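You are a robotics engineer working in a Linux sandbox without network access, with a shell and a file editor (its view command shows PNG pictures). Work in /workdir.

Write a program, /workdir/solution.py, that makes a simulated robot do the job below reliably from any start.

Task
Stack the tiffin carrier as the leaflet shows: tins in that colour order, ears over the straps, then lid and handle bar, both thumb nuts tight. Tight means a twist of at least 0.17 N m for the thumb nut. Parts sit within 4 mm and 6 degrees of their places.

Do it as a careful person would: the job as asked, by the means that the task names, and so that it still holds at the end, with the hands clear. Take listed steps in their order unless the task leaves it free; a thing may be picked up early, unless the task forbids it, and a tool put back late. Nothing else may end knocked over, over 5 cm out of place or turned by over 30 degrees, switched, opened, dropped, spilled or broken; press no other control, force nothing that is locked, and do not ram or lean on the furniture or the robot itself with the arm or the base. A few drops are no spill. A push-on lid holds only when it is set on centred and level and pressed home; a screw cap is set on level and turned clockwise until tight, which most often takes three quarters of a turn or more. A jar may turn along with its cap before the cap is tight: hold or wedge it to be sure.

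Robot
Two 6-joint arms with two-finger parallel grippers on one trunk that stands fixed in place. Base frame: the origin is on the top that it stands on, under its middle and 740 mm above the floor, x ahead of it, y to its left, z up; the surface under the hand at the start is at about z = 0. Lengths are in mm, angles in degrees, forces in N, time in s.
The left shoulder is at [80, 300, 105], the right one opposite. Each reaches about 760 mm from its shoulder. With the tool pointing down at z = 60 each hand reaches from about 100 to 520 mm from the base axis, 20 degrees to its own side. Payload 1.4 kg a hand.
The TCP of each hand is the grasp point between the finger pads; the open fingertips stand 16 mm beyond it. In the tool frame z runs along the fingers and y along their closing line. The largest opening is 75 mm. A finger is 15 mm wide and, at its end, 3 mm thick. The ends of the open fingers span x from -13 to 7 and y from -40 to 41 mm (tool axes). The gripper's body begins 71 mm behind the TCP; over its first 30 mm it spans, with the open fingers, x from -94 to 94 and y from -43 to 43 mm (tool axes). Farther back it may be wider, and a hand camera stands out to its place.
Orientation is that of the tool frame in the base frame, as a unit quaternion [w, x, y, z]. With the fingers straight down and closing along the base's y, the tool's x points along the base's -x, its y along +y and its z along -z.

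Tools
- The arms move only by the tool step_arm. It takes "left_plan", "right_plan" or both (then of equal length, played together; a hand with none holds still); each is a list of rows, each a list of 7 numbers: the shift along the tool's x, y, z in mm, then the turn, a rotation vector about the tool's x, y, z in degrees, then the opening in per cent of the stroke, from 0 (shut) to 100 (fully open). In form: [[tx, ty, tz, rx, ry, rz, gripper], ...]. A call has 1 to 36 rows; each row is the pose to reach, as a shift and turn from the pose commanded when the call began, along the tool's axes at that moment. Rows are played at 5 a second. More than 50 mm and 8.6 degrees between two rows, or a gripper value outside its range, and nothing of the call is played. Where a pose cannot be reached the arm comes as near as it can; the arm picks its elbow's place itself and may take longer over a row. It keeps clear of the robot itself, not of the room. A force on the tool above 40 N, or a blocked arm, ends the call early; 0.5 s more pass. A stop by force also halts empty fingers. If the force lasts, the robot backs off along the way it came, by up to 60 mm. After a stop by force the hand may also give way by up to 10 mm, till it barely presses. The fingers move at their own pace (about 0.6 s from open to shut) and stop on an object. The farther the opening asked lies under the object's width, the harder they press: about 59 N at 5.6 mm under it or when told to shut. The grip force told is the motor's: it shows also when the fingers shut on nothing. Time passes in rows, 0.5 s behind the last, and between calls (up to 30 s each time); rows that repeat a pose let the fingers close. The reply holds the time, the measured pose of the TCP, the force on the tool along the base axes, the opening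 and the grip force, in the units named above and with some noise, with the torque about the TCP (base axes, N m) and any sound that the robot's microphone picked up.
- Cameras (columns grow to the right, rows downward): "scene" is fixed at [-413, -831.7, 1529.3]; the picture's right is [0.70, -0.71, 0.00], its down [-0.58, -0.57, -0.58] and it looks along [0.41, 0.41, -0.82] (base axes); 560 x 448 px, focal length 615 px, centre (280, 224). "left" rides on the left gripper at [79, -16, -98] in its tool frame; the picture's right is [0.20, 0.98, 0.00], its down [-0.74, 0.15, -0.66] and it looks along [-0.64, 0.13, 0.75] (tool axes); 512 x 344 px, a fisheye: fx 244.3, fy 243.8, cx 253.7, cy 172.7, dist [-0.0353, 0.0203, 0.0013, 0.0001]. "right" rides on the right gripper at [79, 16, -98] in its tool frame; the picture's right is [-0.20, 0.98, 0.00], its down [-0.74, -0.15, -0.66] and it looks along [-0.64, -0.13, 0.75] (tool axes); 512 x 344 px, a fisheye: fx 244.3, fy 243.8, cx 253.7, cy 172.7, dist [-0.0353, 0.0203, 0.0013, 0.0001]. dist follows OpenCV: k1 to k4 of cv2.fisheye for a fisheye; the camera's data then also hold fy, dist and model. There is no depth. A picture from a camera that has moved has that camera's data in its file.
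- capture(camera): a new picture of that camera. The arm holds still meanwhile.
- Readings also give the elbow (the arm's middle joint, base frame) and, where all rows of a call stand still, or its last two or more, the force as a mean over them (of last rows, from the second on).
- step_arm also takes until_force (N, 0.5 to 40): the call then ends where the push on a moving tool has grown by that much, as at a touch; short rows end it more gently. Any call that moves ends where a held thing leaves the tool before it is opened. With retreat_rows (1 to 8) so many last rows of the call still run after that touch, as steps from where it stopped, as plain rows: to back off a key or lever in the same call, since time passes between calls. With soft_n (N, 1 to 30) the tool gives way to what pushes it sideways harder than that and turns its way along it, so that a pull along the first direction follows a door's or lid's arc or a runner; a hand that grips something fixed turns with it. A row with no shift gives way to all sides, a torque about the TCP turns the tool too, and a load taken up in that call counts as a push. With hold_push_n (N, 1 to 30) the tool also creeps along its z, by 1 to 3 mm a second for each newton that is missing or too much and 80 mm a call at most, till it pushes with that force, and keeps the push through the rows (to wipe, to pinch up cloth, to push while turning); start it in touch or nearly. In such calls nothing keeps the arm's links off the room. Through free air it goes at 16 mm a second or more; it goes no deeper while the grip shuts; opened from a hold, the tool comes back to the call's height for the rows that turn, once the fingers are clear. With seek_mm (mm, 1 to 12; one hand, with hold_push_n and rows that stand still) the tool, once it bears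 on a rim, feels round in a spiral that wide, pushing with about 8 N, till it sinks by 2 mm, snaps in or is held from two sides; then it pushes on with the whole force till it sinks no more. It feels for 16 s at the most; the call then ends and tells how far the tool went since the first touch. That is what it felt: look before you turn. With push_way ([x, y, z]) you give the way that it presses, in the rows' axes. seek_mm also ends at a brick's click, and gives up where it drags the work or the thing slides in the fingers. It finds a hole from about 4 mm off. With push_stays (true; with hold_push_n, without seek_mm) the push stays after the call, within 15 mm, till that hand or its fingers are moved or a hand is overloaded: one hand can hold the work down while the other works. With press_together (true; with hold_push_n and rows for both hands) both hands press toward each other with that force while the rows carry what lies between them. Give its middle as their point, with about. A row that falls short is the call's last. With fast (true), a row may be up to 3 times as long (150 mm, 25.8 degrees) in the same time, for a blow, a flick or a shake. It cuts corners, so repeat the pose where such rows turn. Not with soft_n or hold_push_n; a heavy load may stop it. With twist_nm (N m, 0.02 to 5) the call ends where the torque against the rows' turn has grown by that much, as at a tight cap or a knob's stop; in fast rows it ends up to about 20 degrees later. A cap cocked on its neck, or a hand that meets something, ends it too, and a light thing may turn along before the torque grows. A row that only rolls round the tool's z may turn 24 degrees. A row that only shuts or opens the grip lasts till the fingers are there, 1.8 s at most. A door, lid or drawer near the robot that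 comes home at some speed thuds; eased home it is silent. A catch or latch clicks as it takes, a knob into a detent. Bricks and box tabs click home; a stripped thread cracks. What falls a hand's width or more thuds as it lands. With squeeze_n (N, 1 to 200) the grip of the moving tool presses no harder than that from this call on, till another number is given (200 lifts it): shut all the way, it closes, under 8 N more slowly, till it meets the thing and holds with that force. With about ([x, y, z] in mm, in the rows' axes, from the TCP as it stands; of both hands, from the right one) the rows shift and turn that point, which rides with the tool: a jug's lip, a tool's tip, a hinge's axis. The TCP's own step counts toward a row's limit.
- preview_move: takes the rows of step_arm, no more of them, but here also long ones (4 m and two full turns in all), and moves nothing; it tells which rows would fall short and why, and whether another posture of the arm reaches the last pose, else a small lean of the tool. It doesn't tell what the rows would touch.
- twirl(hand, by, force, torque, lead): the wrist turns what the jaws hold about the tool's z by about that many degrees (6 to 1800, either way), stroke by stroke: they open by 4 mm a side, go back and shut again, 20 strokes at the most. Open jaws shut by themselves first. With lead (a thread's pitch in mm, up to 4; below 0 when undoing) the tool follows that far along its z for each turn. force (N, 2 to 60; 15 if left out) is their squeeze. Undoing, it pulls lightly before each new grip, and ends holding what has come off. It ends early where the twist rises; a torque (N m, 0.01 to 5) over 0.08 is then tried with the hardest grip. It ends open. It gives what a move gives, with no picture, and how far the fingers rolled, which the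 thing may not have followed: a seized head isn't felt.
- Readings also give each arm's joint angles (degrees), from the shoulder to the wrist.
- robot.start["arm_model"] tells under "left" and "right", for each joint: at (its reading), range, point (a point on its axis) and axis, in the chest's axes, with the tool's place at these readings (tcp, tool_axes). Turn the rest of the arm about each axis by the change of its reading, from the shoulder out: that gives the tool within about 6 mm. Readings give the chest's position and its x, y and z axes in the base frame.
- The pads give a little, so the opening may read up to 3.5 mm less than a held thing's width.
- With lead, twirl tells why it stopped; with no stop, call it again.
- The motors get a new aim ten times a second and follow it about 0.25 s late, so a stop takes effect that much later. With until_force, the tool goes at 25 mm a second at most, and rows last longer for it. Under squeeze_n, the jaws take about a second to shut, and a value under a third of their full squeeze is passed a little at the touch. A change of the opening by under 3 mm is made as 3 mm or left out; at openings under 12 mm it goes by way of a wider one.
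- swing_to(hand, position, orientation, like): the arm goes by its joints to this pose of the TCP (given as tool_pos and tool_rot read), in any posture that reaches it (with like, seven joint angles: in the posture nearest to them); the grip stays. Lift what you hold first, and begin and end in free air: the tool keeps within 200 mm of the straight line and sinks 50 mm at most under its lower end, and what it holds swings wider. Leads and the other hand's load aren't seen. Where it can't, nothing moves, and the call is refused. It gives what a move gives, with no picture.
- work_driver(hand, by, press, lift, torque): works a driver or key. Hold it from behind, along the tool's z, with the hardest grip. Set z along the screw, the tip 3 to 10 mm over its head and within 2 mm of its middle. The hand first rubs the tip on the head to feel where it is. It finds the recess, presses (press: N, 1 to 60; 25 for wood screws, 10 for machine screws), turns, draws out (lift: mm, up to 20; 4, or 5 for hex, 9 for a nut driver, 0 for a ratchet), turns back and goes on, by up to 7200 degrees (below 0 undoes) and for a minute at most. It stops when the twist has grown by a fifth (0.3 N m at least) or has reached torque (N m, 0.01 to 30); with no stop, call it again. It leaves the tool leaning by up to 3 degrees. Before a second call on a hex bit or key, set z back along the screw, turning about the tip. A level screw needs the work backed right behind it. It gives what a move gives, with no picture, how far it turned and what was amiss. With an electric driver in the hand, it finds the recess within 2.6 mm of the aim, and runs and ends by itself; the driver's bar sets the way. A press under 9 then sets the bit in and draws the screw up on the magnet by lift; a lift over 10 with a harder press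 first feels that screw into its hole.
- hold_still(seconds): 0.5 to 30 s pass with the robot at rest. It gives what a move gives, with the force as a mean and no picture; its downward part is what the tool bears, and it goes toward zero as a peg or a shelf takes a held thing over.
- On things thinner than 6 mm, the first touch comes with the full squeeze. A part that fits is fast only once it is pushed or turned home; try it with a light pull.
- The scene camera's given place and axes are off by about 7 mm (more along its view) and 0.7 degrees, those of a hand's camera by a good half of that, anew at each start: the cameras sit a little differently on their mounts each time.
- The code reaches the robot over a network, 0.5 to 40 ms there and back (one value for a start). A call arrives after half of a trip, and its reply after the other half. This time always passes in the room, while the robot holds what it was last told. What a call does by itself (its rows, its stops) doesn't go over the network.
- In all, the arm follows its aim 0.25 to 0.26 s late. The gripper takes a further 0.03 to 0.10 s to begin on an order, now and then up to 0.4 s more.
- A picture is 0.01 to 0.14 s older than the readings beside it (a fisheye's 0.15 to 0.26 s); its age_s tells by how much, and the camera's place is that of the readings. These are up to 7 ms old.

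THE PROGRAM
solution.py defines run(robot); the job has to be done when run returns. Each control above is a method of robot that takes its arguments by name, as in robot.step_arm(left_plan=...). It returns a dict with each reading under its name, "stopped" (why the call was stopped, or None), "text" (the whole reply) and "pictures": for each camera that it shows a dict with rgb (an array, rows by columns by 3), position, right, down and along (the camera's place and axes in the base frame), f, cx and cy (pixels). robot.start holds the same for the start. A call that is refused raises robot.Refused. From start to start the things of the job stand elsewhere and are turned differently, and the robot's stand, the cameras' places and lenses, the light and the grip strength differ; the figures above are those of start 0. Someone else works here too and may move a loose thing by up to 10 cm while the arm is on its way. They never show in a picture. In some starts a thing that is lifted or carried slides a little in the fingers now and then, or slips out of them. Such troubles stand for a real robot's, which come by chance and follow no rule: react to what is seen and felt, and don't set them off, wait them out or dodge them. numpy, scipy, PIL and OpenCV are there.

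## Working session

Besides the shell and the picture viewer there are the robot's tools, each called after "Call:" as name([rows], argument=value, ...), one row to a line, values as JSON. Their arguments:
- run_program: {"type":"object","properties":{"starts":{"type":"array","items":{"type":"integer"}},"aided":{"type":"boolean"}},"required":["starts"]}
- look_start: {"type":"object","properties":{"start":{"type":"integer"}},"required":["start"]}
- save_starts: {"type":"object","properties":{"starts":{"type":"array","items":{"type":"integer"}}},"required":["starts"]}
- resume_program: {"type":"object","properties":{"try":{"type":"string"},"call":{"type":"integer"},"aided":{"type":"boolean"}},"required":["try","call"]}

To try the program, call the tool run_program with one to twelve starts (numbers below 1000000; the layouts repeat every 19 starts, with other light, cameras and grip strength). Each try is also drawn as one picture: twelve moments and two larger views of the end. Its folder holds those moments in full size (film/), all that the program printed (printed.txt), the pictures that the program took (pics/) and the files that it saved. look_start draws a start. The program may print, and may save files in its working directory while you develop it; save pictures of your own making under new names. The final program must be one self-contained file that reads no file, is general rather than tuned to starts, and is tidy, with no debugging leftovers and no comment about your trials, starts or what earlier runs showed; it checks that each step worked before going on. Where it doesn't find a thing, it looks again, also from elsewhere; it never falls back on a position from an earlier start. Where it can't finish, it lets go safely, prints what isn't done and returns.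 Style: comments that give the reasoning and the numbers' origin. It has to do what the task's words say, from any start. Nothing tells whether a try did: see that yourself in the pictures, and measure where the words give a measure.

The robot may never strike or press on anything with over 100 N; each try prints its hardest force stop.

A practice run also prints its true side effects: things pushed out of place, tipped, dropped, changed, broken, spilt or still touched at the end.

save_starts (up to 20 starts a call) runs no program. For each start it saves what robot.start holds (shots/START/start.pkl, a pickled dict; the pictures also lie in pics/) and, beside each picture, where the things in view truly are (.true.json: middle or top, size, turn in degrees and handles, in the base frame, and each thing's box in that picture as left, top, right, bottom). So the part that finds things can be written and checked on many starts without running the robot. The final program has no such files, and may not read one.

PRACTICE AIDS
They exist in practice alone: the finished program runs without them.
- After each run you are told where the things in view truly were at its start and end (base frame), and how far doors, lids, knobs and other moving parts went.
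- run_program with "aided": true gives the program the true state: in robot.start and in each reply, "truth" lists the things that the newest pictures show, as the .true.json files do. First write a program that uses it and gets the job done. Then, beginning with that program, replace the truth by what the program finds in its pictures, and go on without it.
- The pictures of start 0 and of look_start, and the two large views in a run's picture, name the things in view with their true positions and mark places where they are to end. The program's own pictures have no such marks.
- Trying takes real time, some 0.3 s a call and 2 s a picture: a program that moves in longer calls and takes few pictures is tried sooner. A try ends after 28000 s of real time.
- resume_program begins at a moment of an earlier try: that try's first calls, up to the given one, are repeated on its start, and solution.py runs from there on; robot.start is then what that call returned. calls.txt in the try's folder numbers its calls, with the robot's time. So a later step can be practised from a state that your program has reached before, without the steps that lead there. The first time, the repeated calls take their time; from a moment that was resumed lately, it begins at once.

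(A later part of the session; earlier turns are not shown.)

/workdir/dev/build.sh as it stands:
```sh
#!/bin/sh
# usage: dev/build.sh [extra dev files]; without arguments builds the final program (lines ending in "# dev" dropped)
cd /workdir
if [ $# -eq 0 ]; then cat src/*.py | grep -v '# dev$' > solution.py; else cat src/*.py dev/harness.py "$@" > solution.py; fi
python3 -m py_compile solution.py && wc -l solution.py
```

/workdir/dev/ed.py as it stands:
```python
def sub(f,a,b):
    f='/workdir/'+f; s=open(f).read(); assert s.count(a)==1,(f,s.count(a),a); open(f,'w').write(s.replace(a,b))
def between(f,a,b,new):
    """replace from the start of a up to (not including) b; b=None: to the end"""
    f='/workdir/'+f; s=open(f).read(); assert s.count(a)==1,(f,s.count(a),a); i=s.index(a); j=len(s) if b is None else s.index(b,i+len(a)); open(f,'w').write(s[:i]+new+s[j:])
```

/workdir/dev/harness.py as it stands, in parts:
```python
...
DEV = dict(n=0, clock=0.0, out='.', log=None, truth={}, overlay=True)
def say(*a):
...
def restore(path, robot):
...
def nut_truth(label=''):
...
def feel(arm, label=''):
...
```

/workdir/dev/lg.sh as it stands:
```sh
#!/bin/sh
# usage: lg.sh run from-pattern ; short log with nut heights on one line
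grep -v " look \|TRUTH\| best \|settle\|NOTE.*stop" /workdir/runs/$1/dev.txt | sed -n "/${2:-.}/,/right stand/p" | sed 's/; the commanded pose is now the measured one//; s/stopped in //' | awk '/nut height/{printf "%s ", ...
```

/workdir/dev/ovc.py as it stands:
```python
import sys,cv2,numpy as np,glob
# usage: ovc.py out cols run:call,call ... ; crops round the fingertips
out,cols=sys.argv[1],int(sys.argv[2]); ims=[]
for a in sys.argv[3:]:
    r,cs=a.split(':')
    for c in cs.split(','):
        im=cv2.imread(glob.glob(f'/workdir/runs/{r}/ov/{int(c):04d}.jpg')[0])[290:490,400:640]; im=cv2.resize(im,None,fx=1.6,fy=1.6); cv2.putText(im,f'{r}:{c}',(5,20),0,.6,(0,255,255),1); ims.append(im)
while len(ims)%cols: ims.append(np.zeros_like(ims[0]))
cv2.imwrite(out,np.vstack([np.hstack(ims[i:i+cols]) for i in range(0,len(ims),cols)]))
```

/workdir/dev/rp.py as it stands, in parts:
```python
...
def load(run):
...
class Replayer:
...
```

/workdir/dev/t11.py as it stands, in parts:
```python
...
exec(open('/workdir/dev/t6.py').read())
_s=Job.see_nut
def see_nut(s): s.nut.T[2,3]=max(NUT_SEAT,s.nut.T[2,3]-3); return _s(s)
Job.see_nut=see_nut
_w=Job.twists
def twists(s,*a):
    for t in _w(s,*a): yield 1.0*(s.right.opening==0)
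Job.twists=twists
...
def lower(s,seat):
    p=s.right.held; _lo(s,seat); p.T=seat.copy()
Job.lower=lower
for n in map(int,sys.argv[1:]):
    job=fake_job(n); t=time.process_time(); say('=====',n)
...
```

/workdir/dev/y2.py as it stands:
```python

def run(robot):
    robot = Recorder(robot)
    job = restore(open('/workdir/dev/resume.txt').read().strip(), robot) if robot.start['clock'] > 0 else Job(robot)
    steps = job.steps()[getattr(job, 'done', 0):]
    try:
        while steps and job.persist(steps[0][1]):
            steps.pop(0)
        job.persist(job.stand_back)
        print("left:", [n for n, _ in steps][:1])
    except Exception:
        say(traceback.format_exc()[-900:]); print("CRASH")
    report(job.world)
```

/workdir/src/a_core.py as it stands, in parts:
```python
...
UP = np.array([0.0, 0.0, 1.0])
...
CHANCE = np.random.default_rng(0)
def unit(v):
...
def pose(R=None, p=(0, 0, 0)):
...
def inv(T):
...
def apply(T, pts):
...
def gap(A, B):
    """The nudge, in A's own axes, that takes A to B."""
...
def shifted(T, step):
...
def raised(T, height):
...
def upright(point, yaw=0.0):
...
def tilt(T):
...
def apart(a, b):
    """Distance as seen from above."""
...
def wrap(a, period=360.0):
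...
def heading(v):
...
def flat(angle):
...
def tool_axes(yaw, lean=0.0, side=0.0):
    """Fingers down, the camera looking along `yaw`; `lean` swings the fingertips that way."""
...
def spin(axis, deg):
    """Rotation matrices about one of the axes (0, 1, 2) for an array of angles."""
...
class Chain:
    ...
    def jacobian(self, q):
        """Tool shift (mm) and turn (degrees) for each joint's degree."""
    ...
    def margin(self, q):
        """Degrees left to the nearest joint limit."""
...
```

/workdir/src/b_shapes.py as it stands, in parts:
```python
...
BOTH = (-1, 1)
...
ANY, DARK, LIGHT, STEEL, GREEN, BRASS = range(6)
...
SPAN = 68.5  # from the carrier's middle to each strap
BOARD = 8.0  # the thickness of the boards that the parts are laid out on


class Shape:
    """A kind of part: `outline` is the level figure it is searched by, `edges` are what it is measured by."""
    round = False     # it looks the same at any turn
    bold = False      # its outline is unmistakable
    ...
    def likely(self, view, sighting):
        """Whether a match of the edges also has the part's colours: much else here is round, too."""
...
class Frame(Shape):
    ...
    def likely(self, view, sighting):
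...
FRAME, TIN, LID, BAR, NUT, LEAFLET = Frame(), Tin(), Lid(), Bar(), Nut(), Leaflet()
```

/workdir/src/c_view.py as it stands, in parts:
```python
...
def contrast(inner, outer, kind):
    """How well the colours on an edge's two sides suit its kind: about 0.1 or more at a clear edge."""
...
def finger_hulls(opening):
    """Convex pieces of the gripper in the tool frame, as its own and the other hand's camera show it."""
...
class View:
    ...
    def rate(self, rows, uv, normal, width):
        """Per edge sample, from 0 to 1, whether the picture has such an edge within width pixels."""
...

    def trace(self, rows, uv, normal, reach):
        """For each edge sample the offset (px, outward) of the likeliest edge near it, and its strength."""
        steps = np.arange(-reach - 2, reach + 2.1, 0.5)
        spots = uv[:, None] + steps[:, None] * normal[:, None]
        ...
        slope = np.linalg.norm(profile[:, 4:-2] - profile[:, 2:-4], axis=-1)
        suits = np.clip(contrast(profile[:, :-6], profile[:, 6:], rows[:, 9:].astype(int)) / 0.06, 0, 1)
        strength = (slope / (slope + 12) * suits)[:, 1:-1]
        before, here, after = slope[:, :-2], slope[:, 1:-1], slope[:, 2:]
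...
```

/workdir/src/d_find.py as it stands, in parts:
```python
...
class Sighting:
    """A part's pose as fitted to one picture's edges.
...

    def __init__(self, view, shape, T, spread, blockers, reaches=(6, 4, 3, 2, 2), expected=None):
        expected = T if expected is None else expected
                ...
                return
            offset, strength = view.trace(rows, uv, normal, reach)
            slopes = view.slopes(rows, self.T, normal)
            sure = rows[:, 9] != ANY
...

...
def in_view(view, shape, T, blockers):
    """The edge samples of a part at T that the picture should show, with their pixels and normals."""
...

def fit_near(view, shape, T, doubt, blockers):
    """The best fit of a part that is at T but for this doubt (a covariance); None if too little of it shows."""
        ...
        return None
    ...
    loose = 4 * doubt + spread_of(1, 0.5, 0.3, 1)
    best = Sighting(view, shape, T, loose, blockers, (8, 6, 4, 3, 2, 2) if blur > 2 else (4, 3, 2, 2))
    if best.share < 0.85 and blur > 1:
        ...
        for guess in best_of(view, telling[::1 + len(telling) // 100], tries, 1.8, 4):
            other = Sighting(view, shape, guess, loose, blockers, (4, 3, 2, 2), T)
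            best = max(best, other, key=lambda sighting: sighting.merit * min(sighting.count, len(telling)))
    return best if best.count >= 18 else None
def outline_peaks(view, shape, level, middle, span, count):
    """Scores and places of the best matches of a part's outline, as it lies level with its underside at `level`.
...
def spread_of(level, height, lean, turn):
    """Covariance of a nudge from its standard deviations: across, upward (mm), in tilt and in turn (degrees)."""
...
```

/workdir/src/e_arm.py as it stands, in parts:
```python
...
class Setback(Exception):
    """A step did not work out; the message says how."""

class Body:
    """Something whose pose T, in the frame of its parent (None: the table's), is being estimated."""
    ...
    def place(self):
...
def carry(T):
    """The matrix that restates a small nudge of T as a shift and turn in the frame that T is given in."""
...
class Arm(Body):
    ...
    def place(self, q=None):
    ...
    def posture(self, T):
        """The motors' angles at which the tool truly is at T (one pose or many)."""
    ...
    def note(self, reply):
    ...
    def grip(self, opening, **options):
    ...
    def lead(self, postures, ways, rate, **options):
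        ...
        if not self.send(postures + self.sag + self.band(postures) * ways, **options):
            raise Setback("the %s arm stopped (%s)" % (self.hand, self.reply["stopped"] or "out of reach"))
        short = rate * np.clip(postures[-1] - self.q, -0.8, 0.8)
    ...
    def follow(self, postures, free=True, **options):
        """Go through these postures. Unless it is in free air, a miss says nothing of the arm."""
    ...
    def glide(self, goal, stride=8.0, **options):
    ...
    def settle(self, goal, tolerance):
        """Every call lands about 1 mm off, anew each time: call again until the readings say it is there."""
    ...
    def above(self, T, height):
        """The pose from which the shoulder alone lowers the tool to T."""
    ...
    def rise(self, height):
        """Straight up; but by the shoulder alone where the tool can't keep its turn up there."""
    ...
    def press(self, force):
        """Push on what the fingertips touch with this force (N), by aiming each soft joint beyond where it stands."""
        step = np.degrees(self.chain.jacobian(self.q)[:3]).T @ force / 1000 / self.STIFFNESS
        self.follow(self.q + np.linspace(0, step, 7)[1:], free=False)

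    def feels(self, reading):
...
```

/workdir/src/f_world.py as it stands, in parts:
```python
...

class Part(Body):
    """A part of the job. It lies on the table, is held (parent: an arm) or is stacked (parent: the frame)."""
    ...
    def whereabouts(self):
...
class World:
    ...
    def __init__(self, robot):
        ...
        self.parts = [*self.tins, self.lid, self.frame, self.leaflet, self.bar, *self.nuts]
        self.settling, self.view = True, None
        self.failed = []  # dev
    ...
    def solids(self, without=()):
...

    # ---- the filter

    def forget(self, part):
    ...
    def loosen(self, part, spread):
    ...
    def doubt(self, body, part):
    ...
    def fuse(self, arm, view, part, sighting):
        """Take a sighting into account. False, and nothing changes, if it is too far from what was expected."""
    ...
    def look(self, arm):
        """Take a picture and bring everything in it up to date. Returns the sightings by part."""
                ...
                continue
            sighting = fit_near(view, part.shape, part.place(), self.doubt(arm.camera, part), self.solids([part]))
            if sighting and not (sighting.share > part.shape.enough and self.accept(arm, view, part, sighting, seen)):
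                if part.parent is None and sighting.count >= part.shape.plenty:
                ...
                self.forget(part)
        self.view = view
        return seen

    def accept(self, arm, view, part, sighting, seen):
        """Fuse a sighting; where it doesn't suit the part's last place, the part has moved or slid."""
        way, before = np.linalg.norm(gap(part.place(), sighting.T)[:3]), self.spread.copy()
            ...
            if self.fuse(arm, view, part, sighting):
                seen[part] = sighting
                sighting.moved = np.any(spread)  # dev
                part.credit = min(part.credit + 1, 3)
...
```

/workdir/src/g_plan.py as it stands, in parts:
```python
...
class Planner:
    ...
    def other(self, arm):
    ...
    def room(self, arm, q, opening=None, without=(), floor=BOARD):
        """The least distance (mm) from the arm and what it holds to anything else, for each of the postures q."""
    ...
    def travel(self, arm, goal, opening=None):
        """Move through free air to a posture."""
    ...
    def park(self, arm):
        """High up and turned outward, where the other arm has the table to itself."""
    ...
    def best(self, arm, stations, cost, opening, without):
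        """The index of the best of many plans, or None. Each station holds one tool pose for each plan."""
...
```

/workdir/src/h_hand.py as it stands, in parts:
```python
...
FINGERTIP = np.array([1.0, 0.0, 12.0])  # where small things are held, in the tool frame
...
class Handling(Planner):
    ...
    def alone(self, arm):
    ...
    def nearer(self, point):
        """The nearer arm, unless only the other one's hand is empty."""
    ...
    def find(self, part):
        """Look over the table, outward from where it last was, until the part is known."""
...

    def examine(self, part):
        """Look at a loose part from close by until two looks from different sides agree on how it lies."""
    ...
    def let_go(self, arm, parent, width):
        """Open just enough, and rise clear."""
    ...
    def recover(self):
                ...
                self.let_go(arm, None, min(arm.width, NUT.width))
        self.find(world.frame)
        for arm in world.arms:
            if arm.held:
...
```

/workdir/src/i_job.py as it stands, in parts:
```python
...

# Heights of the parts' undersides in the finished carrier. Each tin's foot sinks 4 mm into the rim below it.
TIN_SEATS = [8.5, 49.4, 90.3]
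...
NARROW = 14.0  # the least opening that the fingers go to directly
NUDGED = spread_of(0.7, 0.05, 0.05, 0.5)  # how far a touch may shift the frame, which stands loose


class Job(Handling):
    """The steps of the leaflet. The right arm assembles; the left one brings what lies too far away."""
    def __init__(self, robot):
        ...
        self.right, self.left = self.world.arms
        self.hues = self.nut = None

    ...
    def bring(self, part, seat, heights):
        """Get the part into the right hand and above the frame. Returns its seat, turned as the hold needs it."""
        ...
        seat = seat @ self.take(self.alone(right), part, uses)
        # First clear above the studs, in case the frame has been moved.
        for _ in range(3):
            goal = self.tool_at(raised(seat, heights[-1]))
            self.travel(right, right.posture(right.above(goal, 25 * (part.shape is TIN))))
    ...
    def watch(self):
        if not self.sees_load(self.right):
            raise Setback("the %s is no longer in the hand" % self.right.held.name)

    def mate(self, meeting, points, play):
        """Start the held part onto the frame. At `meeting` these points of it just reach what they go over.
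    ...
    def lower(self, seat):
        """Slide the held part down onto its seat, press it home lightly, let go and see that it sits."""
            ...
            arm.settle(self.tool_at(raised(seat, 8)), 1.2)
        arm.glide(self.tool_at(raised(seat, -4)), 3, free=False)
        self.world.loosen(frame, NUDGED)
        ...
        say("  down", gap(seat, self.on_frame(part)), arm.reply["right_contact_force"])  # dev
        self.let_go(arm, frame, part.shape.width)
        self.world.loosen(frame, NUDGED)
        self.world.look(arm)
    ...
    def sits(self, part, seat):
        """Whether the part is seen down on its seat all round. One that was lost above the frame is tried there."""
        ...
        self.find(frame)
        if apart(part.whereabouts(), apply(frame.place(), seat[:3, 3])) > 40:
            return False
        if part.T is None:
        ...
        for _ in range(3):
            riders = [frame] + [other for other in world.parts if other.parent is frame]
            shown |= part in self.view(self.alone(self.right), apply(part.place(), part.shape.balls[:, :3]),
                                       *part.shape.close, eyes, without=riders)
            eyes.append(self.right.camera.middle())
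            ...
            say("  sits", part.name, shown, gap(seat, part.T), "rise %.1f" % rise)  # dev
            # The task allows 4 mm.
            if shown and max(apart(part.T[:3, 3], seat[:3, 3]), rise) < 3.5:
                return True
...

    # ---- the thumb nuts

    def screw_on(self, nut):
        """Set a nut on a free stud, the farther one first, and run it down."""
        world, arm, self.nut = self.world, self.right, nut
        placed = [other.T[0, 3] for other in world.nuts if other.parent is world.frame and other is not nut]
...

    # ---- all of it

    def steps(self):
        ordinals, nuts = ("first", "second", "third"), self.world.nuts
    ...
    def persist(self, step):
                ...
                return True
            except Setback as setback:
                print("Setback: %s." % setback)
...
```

```bash
cd /workdir
cat > /tmp/e.py <<'E'
exec(open('/workdir/dev/ed.py').read())
import os
# ---- lenient tracking of what is held
sub('src/c_view.py','def trace(self, rows, uv, normal, reach):','def trace(self, kinds, uv, normal, reach):')
sub('src/c_view.py','''        suits = np.clip(contrast(profile[:, :-6], profile[:, 6:], rows[:, 9:].astype(int)) / 0.06, 0, 1)
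''','''        suits = np.clip(np.max([share * contrast(profile[:, :-6], profile[:, 6:], kind) for kind, share in kinds], 0) / 0.06, 0, 1)
''')
sub('src/d_find.py','reaches=(6, 4, 3, 2, 2), expected=None):','reaches=(6, 4, 3, 2, 2), expected=None, held=False):')
sub('src/d_find.py','''            offset, strength = view.trace(rows, uv, normal, reach)
''','''            # A held part is known to be there, but any colour may be behind it.
            kinds = [(rows[:, 9:].astype(int), 1)] + held * [(ANY, 0.6)]
            offset, strength = view.trace(kinds, uv, normal, reach)
''')
sub('src/d_find.py','def fit_near(view, shape, T, doubt, blockers):','def fit_near(view, shape, T, doubt, blockers, held=False):')
sub('src/d_find.py','if blur > 2 else (4, 3, 2, 2))','if blur > 2 else (4, 3, 2, 2), T, held)')
sub('src/d_find.py','(4, 3, 2, 2), T)\n','(4, 3, 2, 2), T, held)\n')
sub('src/f_world.py','''            sighting = fit_near(view, part.shape, part.place(), self.doubt(arm.camera, part), self.solids([part]))
            if sighting and not (sighting.share > part.shape.enough and''','''            held = part is arm.held
            sighting = fit_near(view, part.shape, part.place(), self.doubt(arm.camera, part), self.solids([part]), held)
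            if sighting and not (sighting.share > part.shape.enough - 0.1 * held and''')
sub('src/f_world.py','''    # ---- the filter
''','''    def stack(self):
        return [part for part in self.parts if self.frame in (part, part.parent)]

    def shows_stack(self, seen):
        """A nut doesn't count, as the carrier may have swung about it."""
        return any(part in seen and part.shape is not NUT for part in self.stack())

    # ---- the filter
''')
s=open('/workdir/src/f_world.py').read()
open('/workdir/src/f_world.py','w').write(s+'''
    def search_stack(self):
        """Search the last picture for the loaded frame: its top part tells where it is, the rest how it is turned."""
        view, frame, stack = self.view, self.frame, self.stack()
        top = max(stack, key=lambda part: (part.shape.bold, part.middle()[2]))

        def match(T):
            frame.T = T
            return sum((view.rate(*in_view(view, part.shape, part.place(), self.solids([part])), 2.0) - 0.3).sum()
                       for part in stack)

        for _, T in outline_peaks(view, top.shape, top.middle()[2], top.middle(), 130, 3):
            sighting = Sighting(view, top.shape, T, spread_of(10, 2, 1, 0.1), (), (8, 5, 3, 2))
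            if sighting.share > 0.5 and top.shape.likely(view, sighting):
                moved = shifted(frame.T, (sighting.T[:3, 3] - top.middle()) * [1, 1, 0])
                frame.T = max(moved @ upright(0 * UP, np.arange(-90, 90, 2.0)), key=match)
                return self.loosen(frame, spread_of(4, 0.5, 0.1, 4))
''')
# ---- arm
sub('src/e_arm.py','''        self.follow(self.q + np.linspace(0, step, 7)[1:], free=False)''','''        # Across the fingers the wrist gives 11 mm for each newton, and the hand would go that far if it slid off.
        step *= min(1, 65 / np.linalg.norm(self.chain.jacobian(self.q)[:3] @ step))
        self.follow(self.q + np.linspace(0, step, 7)[1:], free=False)''')
sub('src/e_arm.py','''class Body:''','''class Halted(Setback):
    """A move ended early."""


class Body:''')
sub('src/e_arm.py','raise Setback("the %s arm stopped','raise Halted("the %s arm stopped')
# ---- handling
sub('src/h_hand.py','''    def examine(self, part):''','''    def find_frame(self):
        """See the frame and what is stacked on it, wherever it has been pushed."""
        world, eyes = self.world, []
        for _ in range(8):
            self.find(world.frame)
            arm, top = self.alone(self.nearer(world.frame.middle())), max(part.middle()[2] for part in world.stack())
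            seen = self.view(arm, world.frame.middle() + (top + 20) * UP, 230, 320, eyes[-2:], without=world.stack())
            eyes.append(arm.camera.middle())
            if any(part in seen for part in world.stack() if not (part.shape.bold or part.shape.round)):
                return
            if len(world.stack()) > 1:
                world.search_stack()
        raise Setback("the frame is nowhere to be seen")

    def examine(self, part):''')
sub('src/h_hand.py','''        self.find(world.frame)
        for arm in world.arms:''','''        if world.frame.T is None or not world.shows_stack(world.seen):
            self.find_frame()
        for arm in world.arms:''')
sub('src/f_world.py','self.settling, self.view = True, None','self.settling, self.view, self.seen = True, None, {}')
sub('src/f_world.py','        self.view = view\n','        self.view, self.seen = view, seen\n')
# ---- job
sub('src/i_job.py','''            raise Setback("the %s is no longer in the hand" % self.right.held.name)
''','''            raise Setback("the %s isn't to be seen in the hand" % self.right.held.name)
        self.looks_in_vain = 0 if self.world.shows_stack(self.world.seen) else self.looks_in_vain + 1
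        if self.looks_in_vain >= 3:
            raise Setback("the frame isn't where it was")
''')
sub('src/i_job.py','self.hues = self.nut = None','self.hues, self.looks_in_vain = [], 0')
sub('src/i_job.py','''        # First clear above the studs, in case the frame has been moved.
''','''        # First clear above the studs, in case the frame has been moved.
        self.looks_in_vain = 0
''')
sub('src/i_job.py','''        self.let_go(arm, frame, part.shape.width)
''','''        if self.on_frame(part)[2, 3] < seat[2, 3] - 3:
            raise Setback("nothing bears the %s" % part.name)
        self.let_go(arm, frame, part.shape.width)
''')
sub('src/i_job.py','raised(seat, -4)), 3,','raised(seat, -5)), 3,')
sub('src/i_job.py','''            riders = [frame] + [other for other in world.parts if other.parent is frame]
''','')
sub('src/i_job.py','without=riders)','without=world.stack())')
sub('src/i_job.py','''            # The task allows 4 mm.
            if shown and max(apart(part.T[:3, 3], seat[:3, 3]), rise) < 3.5:''','''            # The task allows 4 mm; a nut may already be down its thread.
            if shown and apart(part.T[:3, 3], seat[:3, 3]) < 3.5 and -THREAD - 3.5 < rise < 3.5:''')
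sub('src/i_job.py','''        if apart(part.whereabouts(), apply(frame.place(), seat[:3, 3])) > 40:
''','''        off = apply(inv(frame.place() @ seat), part.whereabouts())
        if apart(off, 0) > 40 or off[2] < -20:
''')
between('src/i_job.py','''        world, arm, self.nut = self.world, self.right, nut''','    # ---- all of it','''        world, arm = self.world, self.right
        placed = [other.T[0, 3] for other in world.nuts if other.parent is world.frame and other is not nut]
        studs = [[s * SPAN, 0, NUT_SEAT + THREAD] for s in BOTH if all(s * x < 0 for x in placed)]
        seat = upright(max(studs, key=lambda point: apart(apply(world.frame.place(), point), arm.chain.base)))
        if nut.parent is not world.frame and not any(self.sits(nut, upright(stud)) for stud in studs):
            top = FRAME.STUD_TOP - seat[2, 3]
            seat = self.bring(nut, seat, [0, top + 18])
            self.mate(raised(seat, top), [[0, 0, 0]], (0.7, 0.7))
            self.lower(seat)
        Turner(self, arm, nut).run_down()

    def tighten(self, nut):
        """The hand on the nut's side of the carrier turns it, which leaves the other one room to steady that."""
        if nut.parent is not self.world.frame:
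            self.screw_on(nut)
        middle = self.world.frame.middle()
        leftward = unit(unit(self.left.chain.base - middle) - unit(self.right.chain.base - middle))
        # Where it is about even, chance decides, so that a new try may have the hands the other way round.
        on_left = (nut.middle() - middle) @ leftward / SPAN > CHANCE.uniform(0.2, 0.6)
        Turner(self, self.left if on_left else self.right, nut).tighten()

''')
sub('src/i_job.py','''    # ---- the thumb nuts

''','')
sub('src/i_job.py','''    # ---- all of it

''','')
between('src/i_job.py',"# Heights of the parts' undersides",'class Job','''HOVER = 5.0  # a part is aimed from this high above what it goes onto


''')
sub('src/b_shapes.py','''BOARD = 8.0  # the thickness of the boards that the parts are laid out on
''','''BOARD = 8.0  # the thickness of the boards that the parts are laid out on
# Heights of the parts' undersides in the finished carrier. Each tin's foot sinks 4 mm into the rim below it.
TIN_SEATS = [8.5, 49.4, 90.3]
LID_SEAT, BAR_SEAT, NUT_SEAT = 129.5, 157.0, 163.0
THREAD, PITCH = 5.0, 0.8  # a nut drops onto its M5 stud until it is this far above its seat
''')
sub('src/f_world.py','class Part(Body):','''NUDGED = spread_of(0.7, 0.05, 0.05, 0.5)  # how far a touch may shift the frame, which stands loose


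class Part(Body):''')
os.rename('/workdir/src/i_job.py','/workdir/src/j_job.py')
E
python3 /tmp/e.py; cat > src/i_nut.py <<'E'


# ---------------------------------------------------------------- turning a thumb nut

TIGHT = 0.17   # N m, as the task asks
NARROW = 14.0  # the least opening that the fingers go to directly


class Turner:
    """One hand at work on a nut that is on its stud.

    At this height the wrist can't point the fingers straight down, so rolling them would wrench the nut. Instead
    the leaning hand swings round the stud's axis, as a spanner would.
    """
    CLEAR = NUT.width + 12  # the opening between strokes
    LAST_STROKE = 30.0

    def __init__(self, hands, arm, nut):
        self.hands, self.world, self.arm, self.nut = hands, hands.world, hands.alone(arm), nut
        self.lean = None

    def grip_at(self, yaw):
        """Tool poses that hold the nut, a little above its middle so that the fingertips clear the bar."""
        axes = tool_axes(yaw, self.lean)
        return pose(axes, self.nut.middle() + NUT.MIDDLE + UP - axes @ FINGERTIP)

    def strokes(self):
        """The leans and headings of the clockwise strokes that the hand has room for, the longest first."""
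        arm, plans = self.arm, []
        yaws = heading(self.nut.middle() - arm.chain.base) + np.arange(67.5, -68, -7.5)
        for self.lean in range(16, 58, 3):
            q = arm.posture(raised(self.grip_at(yaws), 4))
            able = arm.chain.margin(q) > 4
            if able.any():
                able[able] = self.hands.room(arm, q[able], self.CLEAR, [self.nut]) > 4
            for stretch in np.split(np.arange(len(yaws)), np.flatnonzero(np.diff(able)) + 1):
                if able[stretch[0]] and np.ptp(yaws[stretch]) > self.LAST_STROKE:
                    plans.append((self.lean, yaws[stretch]))
        if not plans:
            raise Setback("the %s hand has no room to turn the thumb nut" % arm.hand)
        return sorted(plans, key=lambda plan: abs(plan[0] - 22) / 6 - len(plan[1]))

    def reach(self, yaw):
        """Bring the open fingers down round the nut."""
        self.hands.travel(self.arm, self.arm.posture(self.arm.above(self.grip_at(yaw), 35)), self.CLEAR)
        self.measure()
        self.arm.glide(self.grip_at(yaw))

    def measure(self):
        """Returns how high the nut stands above its seat, and the carrier's heading: a stroke may swing it."""
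        world, swung = self.world, carry(upright(self.nut.T[:3, 3]))[:, 5]
        for shift, turn in ((1, 0.5), (4, 5), (10, 25)):
            world.loosen(world.frame, shift ** 2 * NUDGED + turn ** 2 * np.outer(swung, swung))
            world.loosen(self.nut, shift * spread_of(0.1, 0.5, 0.2, 0))
            if self.nut in world.look(self.arm) and world.shows_stack(world.seen):
                return self.nut.T[2, 3] - NUT_SEAT, heading(world.frame.T[:3, 0])
        world.forget(self.nut)
        raise Setback("the thumb nut isn't to be seen on its stud")

    def swing(self, end, sink=0.0, **options):
        ahead = wrap(heading(self.arm.place()[:3, 1]) - 90 - end)
        yaws = end + np.linspace(ahead, 0, 2 + int(abs(ahead) / 7.6))[1:]
        self.arm.follow(self.arm.posture(raised(self.grip_at(yaws), -sink)), free=False, **options)

    def run_down(self):
        """Turn the nut until it is home, with a grip so light that it slips rather than drag the carrier round."""
        arm, (self.lean, yaws) = self.arm, self.strokes()[0]
        say("stroke", self.lean, np.ptp(yaws))  # dev
        self.reach(yaws.mean())
        self.swing(yaws[0])
        # The height is seen to 0.1 mm, so it is compared over as many strokes as make a turn.
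        states, span = [self.measure()], int(np.ceil(360 / np.ptp(yaws)))
        for _ in range(int(2 * span * THREAD / PITCH)):
            arm.grip(0, squeeze_n=8)
            try:
                # Aiming a little lower bears on the nut lightly, which starts and follows the thread.
                self.swing(yaws[-1], 1.0, twist_nm=TIGHT / 2)
                stiff = False
            except Halted:
                stiff = True
            arm.grip(self.CLEAR)
            self.swing(yaws[0])
            states.append(self.measure())
            heights, headings = np.transpose(states)
            say("nut height %.2f%s" % (heights[-1], "S" * stiff), self.nut.T[:2, 3], gap(arm.place(), self.grip_at(yaws[0]))[:3]); nut_truth()  # dev
            dragged = abs(wrap(headings[-1] - headings[-2])) > 4
            level = len(heights) > span and heights[-1 - span] - heights[-1] < PITCH / 3
            if heights[-1] < 1.5 and (stiff or dragged or level):
                return arm.rise(35)
            if abs(wrap(headings[-1] - headings[0])) > 20:
                break
        raise Setback("the thumb nut doesn't run down its stud")

    def plan_steadying(self, helper):
        """Where to begin the last strokes, and a pose in which the helper's fingertips bear on the lid meanwhile."""
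        arm, count = self.arm, 6000
        yaw, lean, roll, around = CHANCE.uniform([-180, 10, -90, 0], [180, 80, 90, 360], (count, 4)).T
        axes = tool_axes(yaw, lean) @ spin(2, roll)
        corners = apply(pose(axes), [corner for corner in np.vstack(finger_hulls(NARROW)) if corner[2] > 0])
        lowest = corners[np.arange(count), np.argmin(corners[..., 2], axis=1)]
        tools = pose(axes, self.world.lid.middle() + spin(2, around) @ LID.SHOULDER - lowest)
        for self.lean, yaws in self.strokes()[::2]:
            starts = yaws[yaws > yaws[-1] + self.LAST_STROKE - 1]
            # The hand leans back from where it looks, so the more it faces the helper, the more room that has.
            for first in sorted(starts, key=lambda yaw: flat(yaw) @ (self.nut.middle() - helper.chain.base))[::3]:
                stroke = self.grip_at(first - np.linspace(0, self.LAST_STROKE, 3))
                arm.reserved = list(arm.posture(np.array([arm.above(stroke[0], 35), *stroke])))
                # Steep fingers can press harder.
                index = self.hands.best(helper, [raised(tools, 14), raised(tools, 40)], lean / 8 + (roll / 60) ** 2, NARROW, ())
                arm.reserved = []
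                if index is not None:
                    return first, tools[index]
        raise Setback("the %s hand has no room to steady the carrier" % helper.hand)

    def steady(self, helper, tool):
        """Bear on the lid: under its own weight alone, the carrier turns along from about 0.2 N m."""
        frame = self.world.frame
        on_frame = inv(frame.place()) @ tool
        self.hands.travel(self.hands.alone(helper), helper.posture(raised(tool, 40)), NARROW)
        self.world.loosen(frame, NUDGED)
        if not self.world.shows_stack(self.world.look(helper)):
            raise Setback("the carrier isn't where it was")
        helper.glide(raised(frame.place() @ on_frame, 3))
        helper.settle(raised(frame.place() @ on_frame, 1), 2)
        helper.press(-9 * UP)
        feel(helper, "press"); say(helper.middle() - tool[:3, 3], "lean", 180 - tilt(tool))  # dev

    def twists(self, first):
        """Make a last stroke in steps of 2 degrees, telling after each the twist (N m) about the nut's axis."""
        arm = self.arm
        for yaw in first - np.arange(2, self.LAST_STROKE + 1, 2):
            arm.follow(arm.posture(self.grip_at([yaw])), free=False)
            lever = (arm.middle() - self.nut.middle()) / 1000
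            yield (arm.feels("torque") + np.cross(lever, arm.feels("contact_force")))[2]

    def wrench(self, first, friction, enough):
        """One stroke with the hardest grip, which ends when the twist is enough. Returns the most that it came to."""
        felt, top = [0.0] * 4, 0.0
        self.arm.settle(self.grip_at(first), 1.2)
        self.arm.grip(0, squeeze_n=200)
        for twist in self.twists(first):
            # Under load, single readings stray by up to 0.2 N m.
            felt.append(twist - friction)
            top = max(top, np.median(felt[-5:]))
            if top > enough:
                break
        say("twist", np.array(felt[4:]), "friction %.2f" % friction)  # dev
        self.arm.grip(self.CLEAR)
        return top

    def tighten(self):
        arm, helper = self.arm, self.hands.other(self.arm)
        first, tool = self.plan_steadying(helper)
        self.steady(helper, tool)
        self.reach(first)
        # The motors tell their own friction as twist, too: a stroke with open fingers shows how much.
        friction, twist, stood = np.percentile(list(self.twists(first)), 75), 0.0, heading(self.world.frame.T[:3, 0])
        # That friction may differ by 0.07 N m under load; twice as much is aimed for, if the carrier stands for it.
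        sure, ample = TIGHT + 0.07, TIGHT + 0.14
        for _ in range(24):
            self.swing(first)
            turned = abs(wrap(self.measure()[1] - stood))
            nut_truth(); say("turned %.1f" % turned)  # dev
            if twist > (sure if turned > 5 else ample) or turned > 12:
                break
            twist = max(twist, self.wrench(first, friction, ample))
        helper.glide(raised(helper.place(), 30), free=False)
        arm.rise(35)
        self.hands.park(arm)
        if twist < sure:
            raise Setback("the thumb nut doesn't get tight")
E
sed -i 's/_s=Job.see_nut/_s=Turner.measure/; s/Job.see_nut=/Turner.measure=/; s/Job.twists/Turner.twists/; s/s.right.opening/s.arm.opening/' dev/t11.py
sed -i "s/^for n in map/_st=Turner.steady\ndef steady(s,h,t): print('   ',s.arm.hand,'lean',s.lean,'helper lean %.0f'%(180-tilt(t)),end=''); _st(s,h,t); h.follow(h.posture(t)[None])\nTurner.steady=steady\nfor n in map/" dev/t11.py
sed -i 's/^World.look=.*/def look(s,a): s.seen={p:1 for p in s.known()}; return s.seen\nWorld.look=look/' dev/t6.py
export OMP_NUM_THREADS=1 OPENBLAS_NUM_THREADS=1; (timeout 560 python3 dev/t11.py 0 1 2 3 4 5 6 7 8 9 > /tmp/o1 2>&1 &  timeout 560 python3 dev/t11.py 10 11 12 13 14 15 16 17 18 >/tmp/o2 2>&1; wait); cat /tmp/o1 /tmp/o2 | uniq -c | cut -c1-200
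```

```text
      7 Setback: nothing bears the tin.
      1 0 ['stack the first tin'] True 14s cpu, 296s sim
      7 Setback: nothing bears the tin.
      1 1 ['stack the first tin'] True 18s cpu, 283s sim
      7 Setback: nothing bears the tin.
      1 2 ['stack the first tin'] True 20s cpu, 281s sim
      7 Setback: nothing bears the tin.
      1 3 ['stack the first tin'] True 20s cpu, 273s sim
      7 Setback: nothing bears the tin.
      1 4 ['stack the first tin'] True 20s cpu, 280s sim
      7 Setback: nothing bears the tin.
      1 5 ['stack the first tin'] True 21s cpu, 289s sim
      7 Setback: nothing bears the tin.
      1 6 ['stack the first tin'] True 19s cpu, 295s sim
      7 Setback: nothing bears the tin.
      1 7 ['stack the first tin'] True 24s cpu, 275s sim
      7 Setback: nothing bears the tin.
      1 8 ['stack the first tin'] True 22s cpu, 284s sim
      7 Setback: nothing bears the tin.
      1 9 ['stack the first tin'] True 22s cpu, 280s sim
      7 Setback: nothing bears the tin.
      1 10 ['stack the first tin'] True 14s cpu, 277s sim
      7 Setback: nothing bears the tin.
      1 11 ['stack the first tin'] True 15s cpu, 303s sim
      7 Setback: nothing bears the tin.
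      1 12 ['stack the first tin'] True 20s cpu, 282s sim
      7 Setback: nothing bears the tin.
      1 13 ['stack the first tin'] True 24s cpu, 277s sim
      7 Setback: nothing bears the tin.
      1 14 ['stack the first tin'] True 22s cpu, 302s sim
      7 Setback: nothing bears the tin.
      1 15 ['stack the first tin'] True 23s cpu, 294s sim
      7 Setback: nothing bears the tin.
      1 16 ['stack the first tin'] True 24s cpu, 276s sim
      7 Setback: nothing bears the tin.
      1 17 ['stack the first tin'] True 18s cpu, 289s sim
      7 Setback: nothing bears the tin.
      1 18 ['stack the first tin'] True 19s cpu, 294s sim
```

```bash
cd /workdir && sed -i 's/    p=s.right.held; _lo(s,seat); p.T=seat.copy()/    p=s.right.held; s.right.glide(s.tool_at(seat)); s.let_go(s.right,s.world.frame,p.shape.width); p.T=seat.copy(); assert s.sits(p,seat)/' dev/t11.py
cat > /tmp/c.py <<'E'
exec(open('/workdir/dev/lib.py').read()); exec(open('/workdir/dev/rp.py').read())
C=load('024_start0'); rb=Replayer(C); DEV.update(out='/tmp',overlay=False)
print([i for i in range(575,737) if C[i][0]=='capture'])
for i in (648,669,680,685,705,708,711,716,719,722,725,730):
    if C[i][0]!='capture': continue
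    job=restore('/workdir/runs/024_start0/ck/575.pkl',rb); W=job.world; rb.i=i
    for a in W.arms: a.note(C[i-1][2])
    a=next(a for a in W.arms if a.hand==C[i][1]['camera']); W.look(a)
    t=time.process_time(); W.search_stack(); print(i,a.hand,a.camera.middle().round(),W.frame.middle(),round(heading(W.frame.T[:3,0])),'%.1fs'%(time.process_time()-t),[p.name for p in W.look(a)],W.frame.middle(),round(heading(W.frame.T[:3,0])))
E
export OMP_NUM_THREADS=1 OPENBLAS_NUM_THREADS=1; (timeout 560 python3 dev/t11.py 0 1 2 3 4 5 6 7 8 9 10 > /tmp/o1 2>&1 &  python3 /tmp/c.py; timeout 500 python3 dev/t11.py 11 12 13 14 15 16 17 18 >/tmp/o2 2>&1; wait); cat /tmp/o1 /tmp/o2 | uniq -c | cut -c1-200
```

```text
[579, 582, 586, 600, 602, 611, 614, 618, 628, 630, 639, 642, 645, 648, 651, 660, 663, 669, 673, 680, 683, 685, 688, 691, 695, 698, 702, 705, 708, 711, 716, 719, 722, 725, 730]
648 left [ 361.00  217.00  169.00] [ 334.74 -192.66   -0.32] 83 0.1s [] [ 334.74 -192.66   -0.32] 83
669 left [ 179.00  152.00   99.00] [ 334.03 -192.66   -0.30] 83 0.1s ['tin', 'leaflet'] [ 333.73 -192.62   -0.29] 83
680 right [108.00 -13.00 118.00] [ 334.63 -194.90   -0.31] 83 0.1s ['thumb nut'] [ 334.64 -194.94   -0.31] 83
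685 right [ 241.00 -173.00  253.00] [ 334.67 -194.41   -0.31] 83 0.1s ['thumb nut', 'leaflet'] [ 334.67 -194.45   -0.31] 83
705 right [ 261.00 -170.00  287.00] [ 334.73 -192.68   -0.33] 83 0.1s ['leaflet'] [ 334.74 -192.70   -0.33] 83
708 right [ 350.00 -241.00  333.00] [ 334.75 -192.67   -0.32] 83 0.1s ['leaflet'] [ 334.75 -192.67   -0.32] 83
711 right [ 251.00 -288.00  302.00] [ 295.87 -169.32   -0.31] 37 2.1s ['lid', 'leaflet'] [ 296.03 -169.68   -0.33] 38
716 right [ 262.00 -258.00  326.00] [ 296.08 -168.97   -0.32] 43 2.1s ['lid', 'handle bar', 'frame', 'leaflet'] [ 297.60 -169.88   -0.34] 45
719 right [ 316.00 -143.00  309.00] [ 295.61 -169.24   -0.33] 41 1.9s ['lid', 'handle bar', 'leaflet'] [ 297.77 -168.85   -0.18] 44
722 right [ 377.00 -343.00  314.00] [ 296.86 -169.08   -0.31] 45 2.2s ['lid', 'tin', 'tin', 'handle bar', 'leaflet', 'frame'] [ 295.68 -169.84   -0.54] 37
725 right [ 334.00 -352.00  316.00] [ 295.20 -168.84   -0.31] 39 2.1s ['lid', 'tin', 'tin', 'handle bar', 'frame', 'leaflet'] [ 294.96 -169.63   -0.55] 37
730 right [ 365.00 -276.00  184.00] [ 334.74 -192.66   -0.32] 83 0.0s [] [ 334.74 -192.66   -0.32] 83
      1     left lean 49 helper lean 32    right lean 22 helper lean 340 [] True 20s cpu, 385s sim
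      1     right lean 28 helper lean 37    right lean 25 helper lean 761 [] True 24s cpu, 420s sim
      1     left lean 34 helper lean 16    right lean 25 helper lean 302 [] True 21s cpu, 421s sim
      1     left lean 49 helper lean 24    right lean 25 helper lean 513 [] True 21s cpu, 401s sim
      1 Setback: the right hand can't take the handle bar where it lies.
      1     right lean 28 helper lean 43    right lean 25 helper lean 544 [] True 27s cpu, 432s sim
      1     left lean 46 helper lean 25    right lean 22 helper lean 415 [] True 20s cpu, 381s sim
      1     left lean 46 helper lean 24    right lean 28 helper lean 316 [] True 18s cpu, 385s sim
      1     right lean 34 helper lean 40    right lean 22 helper lean 607 [] True 18s cpu, 407s sim
      1     right lean 43 helper lean 24    right lean 25 helper lean 368 [] True 15s cpu, 421s sim
      1     right lean 31 helper lean 41    right lean 22 helper lean 369 [] True 15s cpu, 422s sim
      1     left lean 40 helper lean 23    right lean 28 helper lean 3410 [] True 16s cpu, 416s sim
      1     left lean 40 helper lean 28    right lean 25 helper lean 3211 [] True 21s cpu, 403s sim
      1     right lean 37 helper lean 32    right lean 28 helper lean 4612 [] True 23s cpu, 419s sim
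      1     left lean 43 helper lean 19    right lean 22 helper lean 3813 [] True 21s cpu, 398s sim
      1     left lean 34 helper lean 24    right lean 31 helper lean 3214 [] True 23s cpu, 432s sim
      1     left lean 43 helper lean 23    right lean 22 helper lean 4915 [] True 17s cpu, 404s sim
      1     left lean 40 helper lean 24    right lean 22 helper lean 4116 [] True 24s cpu, 395s sim
      1     left lean 46 helper lean 35    right lean 22 helper lean 3917 [] True 18s cpu, 403s sim
      1     left lean 34 helper lean 25    right lean 22 helper lean 4518 [] True 14s cpu, 406s sim
```

```bash
cd /workdir && sed -i 's/spread_of(4, 0.5, 0.1, 4)/spread_of(4, 0.5, 0.1, 6)/' src/f_world.py && python3 - <<'E'
exec(open('/workdir/dev/ed.py').read())
sub('dev/y2.py',"    steps = job","    job.world.__dict__.setdefault('seen', {}); job.looks_in_vain = 0\n    steps = job")
E
echo /workdir/runs/024_start5/ck/266.pkl > dev/resume.txt; dev/build.sh dev/y2.py
```

```text
2334 solution.py
```

Call:
resume_program(try="024_start5", call=266, aided=true)

```text
start 5: the program ran to its end; ended at 1205 s after 555 calls; force stops 0; side effects: none; picture: runs/025_start5/film.png
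truly, at the start (base frame, mm): tiffin carrier frame middle [328.0, -185.0, 86.0], turned -84.0 degrees; tiffin tin middle [375.0, -442.0, 31.0], turned -178.0 degrees; tiffin tin middle [191.0, 10.0, 31.0], turned 175.0 degrees; tiffin tin middle [377.0, 0.0, 31.0], turned -90.0 degrees; tiffin lid middle [183.0, -400.0, 22.0], turned 4.0 degrees; handle bar middle [257.0, 216.0, 29.0], turned -87.0 degrees; thumb nut middle [326.0, 163.0, 15.0], turned 128.0 degrees; thumb nut middle [423.0, 143.0, 15.0], turned -22.0 degrees; tiffin carrier leaflet middle [575.0, -213.0, 133.0], turned -92.0 degrees; parts board middle [296.0, -415.0, 4.0], turned -89.0 degrees; parts board middle [302.0, 60.0, 4.0], turned -90.0 degrees; ribbon spool middle [617.0, 435.0, 15.0], turned 90.0 degrees; face towel middle [401.0, -608.0, 24.0], its own corners [[390.0, -542.0, 18.0], [431.0, -619.0, 3.0], [431.0, -547.0, 22.0], [301.0, -703.0, 4.0]], 24% lying open
truly, at the end (base frame, mm): tiffin carrier frame middle [330.0, -189.0, 86.0], turned -95.0 degrees; tiffin tin middle [330.0, -188.0, 31.0], turned -95.0 degrees; tiffin tin middle [330.0, -189.0, 72.0], turned 85.0 degrees; tiffin tin middle [330.0, -189.0, 113.0], turned -95.0 degrees; tiffin lid middle [332.0, -190.0, 143.0], turned -5.0 degrees; handle bar middle [330.0, -188.0, 179.0], turned -95.0 degrees; thumb nut middle [336.0, -121.0, 170.0], turned 54.0 degrees; thumb nut middle [324.0, -257.0, 170.0], turned -49.0 degrees; parts board middle [296.0, -415.0, 4.0], turned -89.0 degrees; face towel middle [401.0, -608.0, 24.0], its own corners [[390.0, -542.0, 18.0], [431.0, -619.0, 3.0], [431.0, -547.0, 22.0], [301.0, -703.0, 4.0]], 24% lying open; parts board middle [302.0, 60.0, 4.0], turned -90.0 degrees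; gift napkin middle [411.0, -778.0, 18.0], its own corners [[356.0, -854.0, 25.0], [456.0, -819.0, 2.0], [456.0, -820.0, 20.0], [312.0, -774.0, 5.0]], 22% lying open
left: []
```

```bash
cd /workdir; dev/lg.sh 025_start5 | grep -v " aim \|  seen\|in hand"; grep TRUTH runs/025_start5/dev.txt | tail -8 | cut -c1-170
```

```text
291 356s closed thumb nut 23.8 55.6 [ 1.23 -0.09 -0.92 -0.06  0.50  0.04]
313 375s dipped [0.00 0.00] [-0.07  0.66 -5.47] [-1.1, 1.5, -0.5]
318 378s   down [-0.48  0.16 -0.36 -0.17  0.21 -0.24] [1.7, 1.1, 5.1]
325 386s   sits thumb nut True [-0.45 -0.10 -0.61 -0.16  0.12 -0.05] rise -0.6
325 386s stroke 22 120.0
4.69 4.46 4.27 3.92 3.77 3.61 3.42 3.18 2.88 2.58 2.41 2.19 2.08 1.73 1.41 1.20 0.98 0.73 0.51 0.34S 
454 672s CHECKPOINT 8
467 698s closed thumb nut 23.8 54.8 [ 0.98 -0.19  0.42  0.28  0.47 -0.06]
485 715s dipped [0.00 0.00] [ 0.28 -0.22 -1.31] [-3.7, 0.7, 1.5]
501 728s dipped [ 0.29 -0.83] [ 0.76  1.26 -4.96] [-1.6, 0.5, -0.8]
506 731s   down [-0.03  1.09 -0.78 -0.04 -0.10 -0.23] [1.8, -0.4, 3.8]
513 739s   sits thumb nut True [-0.40  1.21 -0.76  0.32  0.93 -0.20] rise -0.6
513 739s stroke 22 120.0
4.56 4.76 4.35 4.16 3.75 3.57 3.23 3.09 2.90 2.45 2.23 2.13 1.80 1.64 1.35 1.08 0.79 0.56 0.33 0.27S 
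642 1022s CHECKPOINT 9
649 1034s press F [0.2, -0.2, 10.3] T [0.04, 0.03, -0.01] Tz 0.034 w 14.8 0.1 q [ 18 -22  28 -36   8 -18] 
649 1034s [-4.23 -1.99 -3.67] lean 32.57338563595326
671 1056s turned 0.0
689 1070s twist [0.00 0.05 0.06 0.12 0.03 0.02 0.09 0.08 0.11 0.24 0.08 0.02 0.10 0.03 0.14] friction 0.10
693 1074s turned 0.2
721 1096s twist [0.16 0.13 0.13 0.15 0.11 0.34 0.19 0.16 0.25 0.11 0.21 0.29 0.30 0.31 0.19] friction 0.10
725 1100s turned 3.5
747 1117s twist [0.16 0.32 0.27 0.11 0.25 0.42 0.27 0.31 0.32] friction 0.10
751 1120s turned 4.1
754 1128s CHECKPOINT 10
761 1142s press F [0.2, -1.0, 9.0] T [0.07, 0.03, -0.01] Tz 0.000 w 13.6 0.1 q [-67  22  -9 -55  -5 -73] 
761 1142s [ 0.39  2.27 -6.17] lean 41.525524441315355
783 1163s turned 0.4
800 1176s twist [0.04 0.02 0.06 0.06 0.04 0.11 0.25 0.13 0.16 0.10 0.11 0.28 0.17 0.29 0.26] friction 0.07
804 1180s turned 1.0
811 1186s twist [0.08 0.26 0.33 0.34 0.33] friction 0.07
815 1189s turned 1.0
818 1196s CHECKPOINT 11
821 1206s CHECKPOINT 12
821 1206s right stand [ 1.39  4.64 -2.37 -0.12 -0.86  0.11] off [ 0.15  0.01 -0.28 -0.04  1.26 -0.88] bend [0.00 0.04 0.07 0.37 0.83 0.53] cam [ 79.26  19.31 -97.09] +- [
821 1206s left stand [-1.23  6.30 -1.91 -0.11 -1.36  0.29] off [0.42 0.43 0.07 0.11 0.05 0.79] bend [0.00 0.05 0.08 0.36 0.74 0.48] cam [ 78.12 -17.69 -97.80] +- [0.70 0.
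821 1206s tin ([327.4, -182.1, 48.8], 91.2, 0.1)
821 1206s tin ([328.5, -180.5, 7.5], 91.0, 0.5)
821 1206s tin ([327.4, -182.0, 90.2], 86.3, 0.2)
821 1206s lid ([328.8, -181.9, 128.5], -2.7, 0.9)
821 1206s frame ([328.0, -181.7, -0.0], 90.8, 0.5)
821 1206s leaflet ([477.0, -198.8, 0.4], -1.7, 0.1)
821 1206s handle bar ([327.3, -181.5, 156.7], 86.3, 0.2)
821 1206s thumb nut ([331.5, -113.5, 162.8], -103.2, 0.5)
821 1206s thumb nut ([322.3, -248.8, 163.2], -64.2, 0.2)
641 1020s TRUTH  [('handl', [330.0, -184.0, 179.0], -86.0, 0), ('thumb', [325.0, -116.0, 170.0], 109.0, 0), ('thumb', [334.0, -253.0, 170.0], -8.0, 0)]
671 1056s TRUTH  [('handl', [330.0, -184.0, 179.0], -86.0, 0), ('thumb', [325.0, -116.0, 170.0], 109.0, 0), ('thumb', [334.0, -253.0, 170.0], -8.0, 0)]
693 1074s TRUTH  [('handl', [330.0, -184.0, 179.0], -86.0, 0), ('thumb', [325.0, -116.0, 170.0], 86.0, 0), ('thumb', [334.0, -253.0, 170.0], -8.0, 0)]
725 1100s TRUTH  [('handl', [331.0, -186.0, 179.0], -90.0, 0), ('thumb', [330.0, -118.0, 170.0], 60.0, 0), ('thumb', [330.0, -255.0, 170.0], -12.0, 0)]
751 1120s TRUTH  [('handl', [331.0, -187.0, 179.0], -94.0, 0), ('thumb', [335.0, -120.0, 170.0], 55.0, 0), ('thumb', [325.0, -256.0, 170.0], -16.0, 0)]
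783 1163s TRUTH  [('handl', [331.0, -187.0, 179.0], -94.0, 0), ('thumb', [335.0, -120.0, 170.0], 55.0, 0), ('thumb', [325.0, -256.0, 170.0], -16.0, 0)]
804 1180s TRUTH  [('handl', [330.0, -188.0, 179.0], -94.0, 0), ('thumb', [335.0, -120.0, 170.0], 54.0, 0), ('thumb', [324.0, -257.0, 170.0], -42.0, 0)]
815 1189s TRUTH  [('handl', [330.0, -188.0, 179.0], -95.0, 0), ('thumb', [336.0, -121.0, 170.0], 54.0, 0), ('thumb', [324.0, -257.0, 170.0], -49.0, 0)]
```

```bash
cd /workdir && cat > /tmp/e.py <<'E'
exec(open('/workdir/dev/ed.py').read())
between('src/f_world.py','''        """Fuse a sighting; where it doesn't suit''','''                seen[part] = sighting''','''        """Fuse a sighting; where it doesn't suit the part's last place, the part has moved, or the frame with it."""
        way, before = np.linalg.norm(gap(part.place(), sighting.T)[:3]), self.spread.copy()
        mover = self.frame if part.parent is self.frame else part
        if mover is arm.held or mover.shape is NUT:
            moved = spread_of(2 + way, 2 + way, 5 + way, 3)
        else:
            moved = spread_of(2 + way, *((0, 0) if mover.shape.grounded else (way / 5, way / 10)), 2 + way)
        for loose in (0, 1):
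            self.loosen(mover, loose * moved)
            self.loosen(part, loose * spread_of(0.5, 0.5, 0.3, 0.3))
            if self.fuse(arm, view, part, sighting):
''')
sub('src/f_world.py','sighting.moved = np.any(spread)','sighting.moved = loose')
sub('src/j_job.py','except Setback as setback:','except (Setback, self.right.robot.Refused, np.linalg.LinAlgError) as setback:')
E
python3 /tmp/e.py; dev/build.sh dev/y2.py; du -sh runs; df -h . | tail -1
```

```text
2336 solution.py
1.9G	runs
/dev/vda        252G  3.3G   78G   4% /
```

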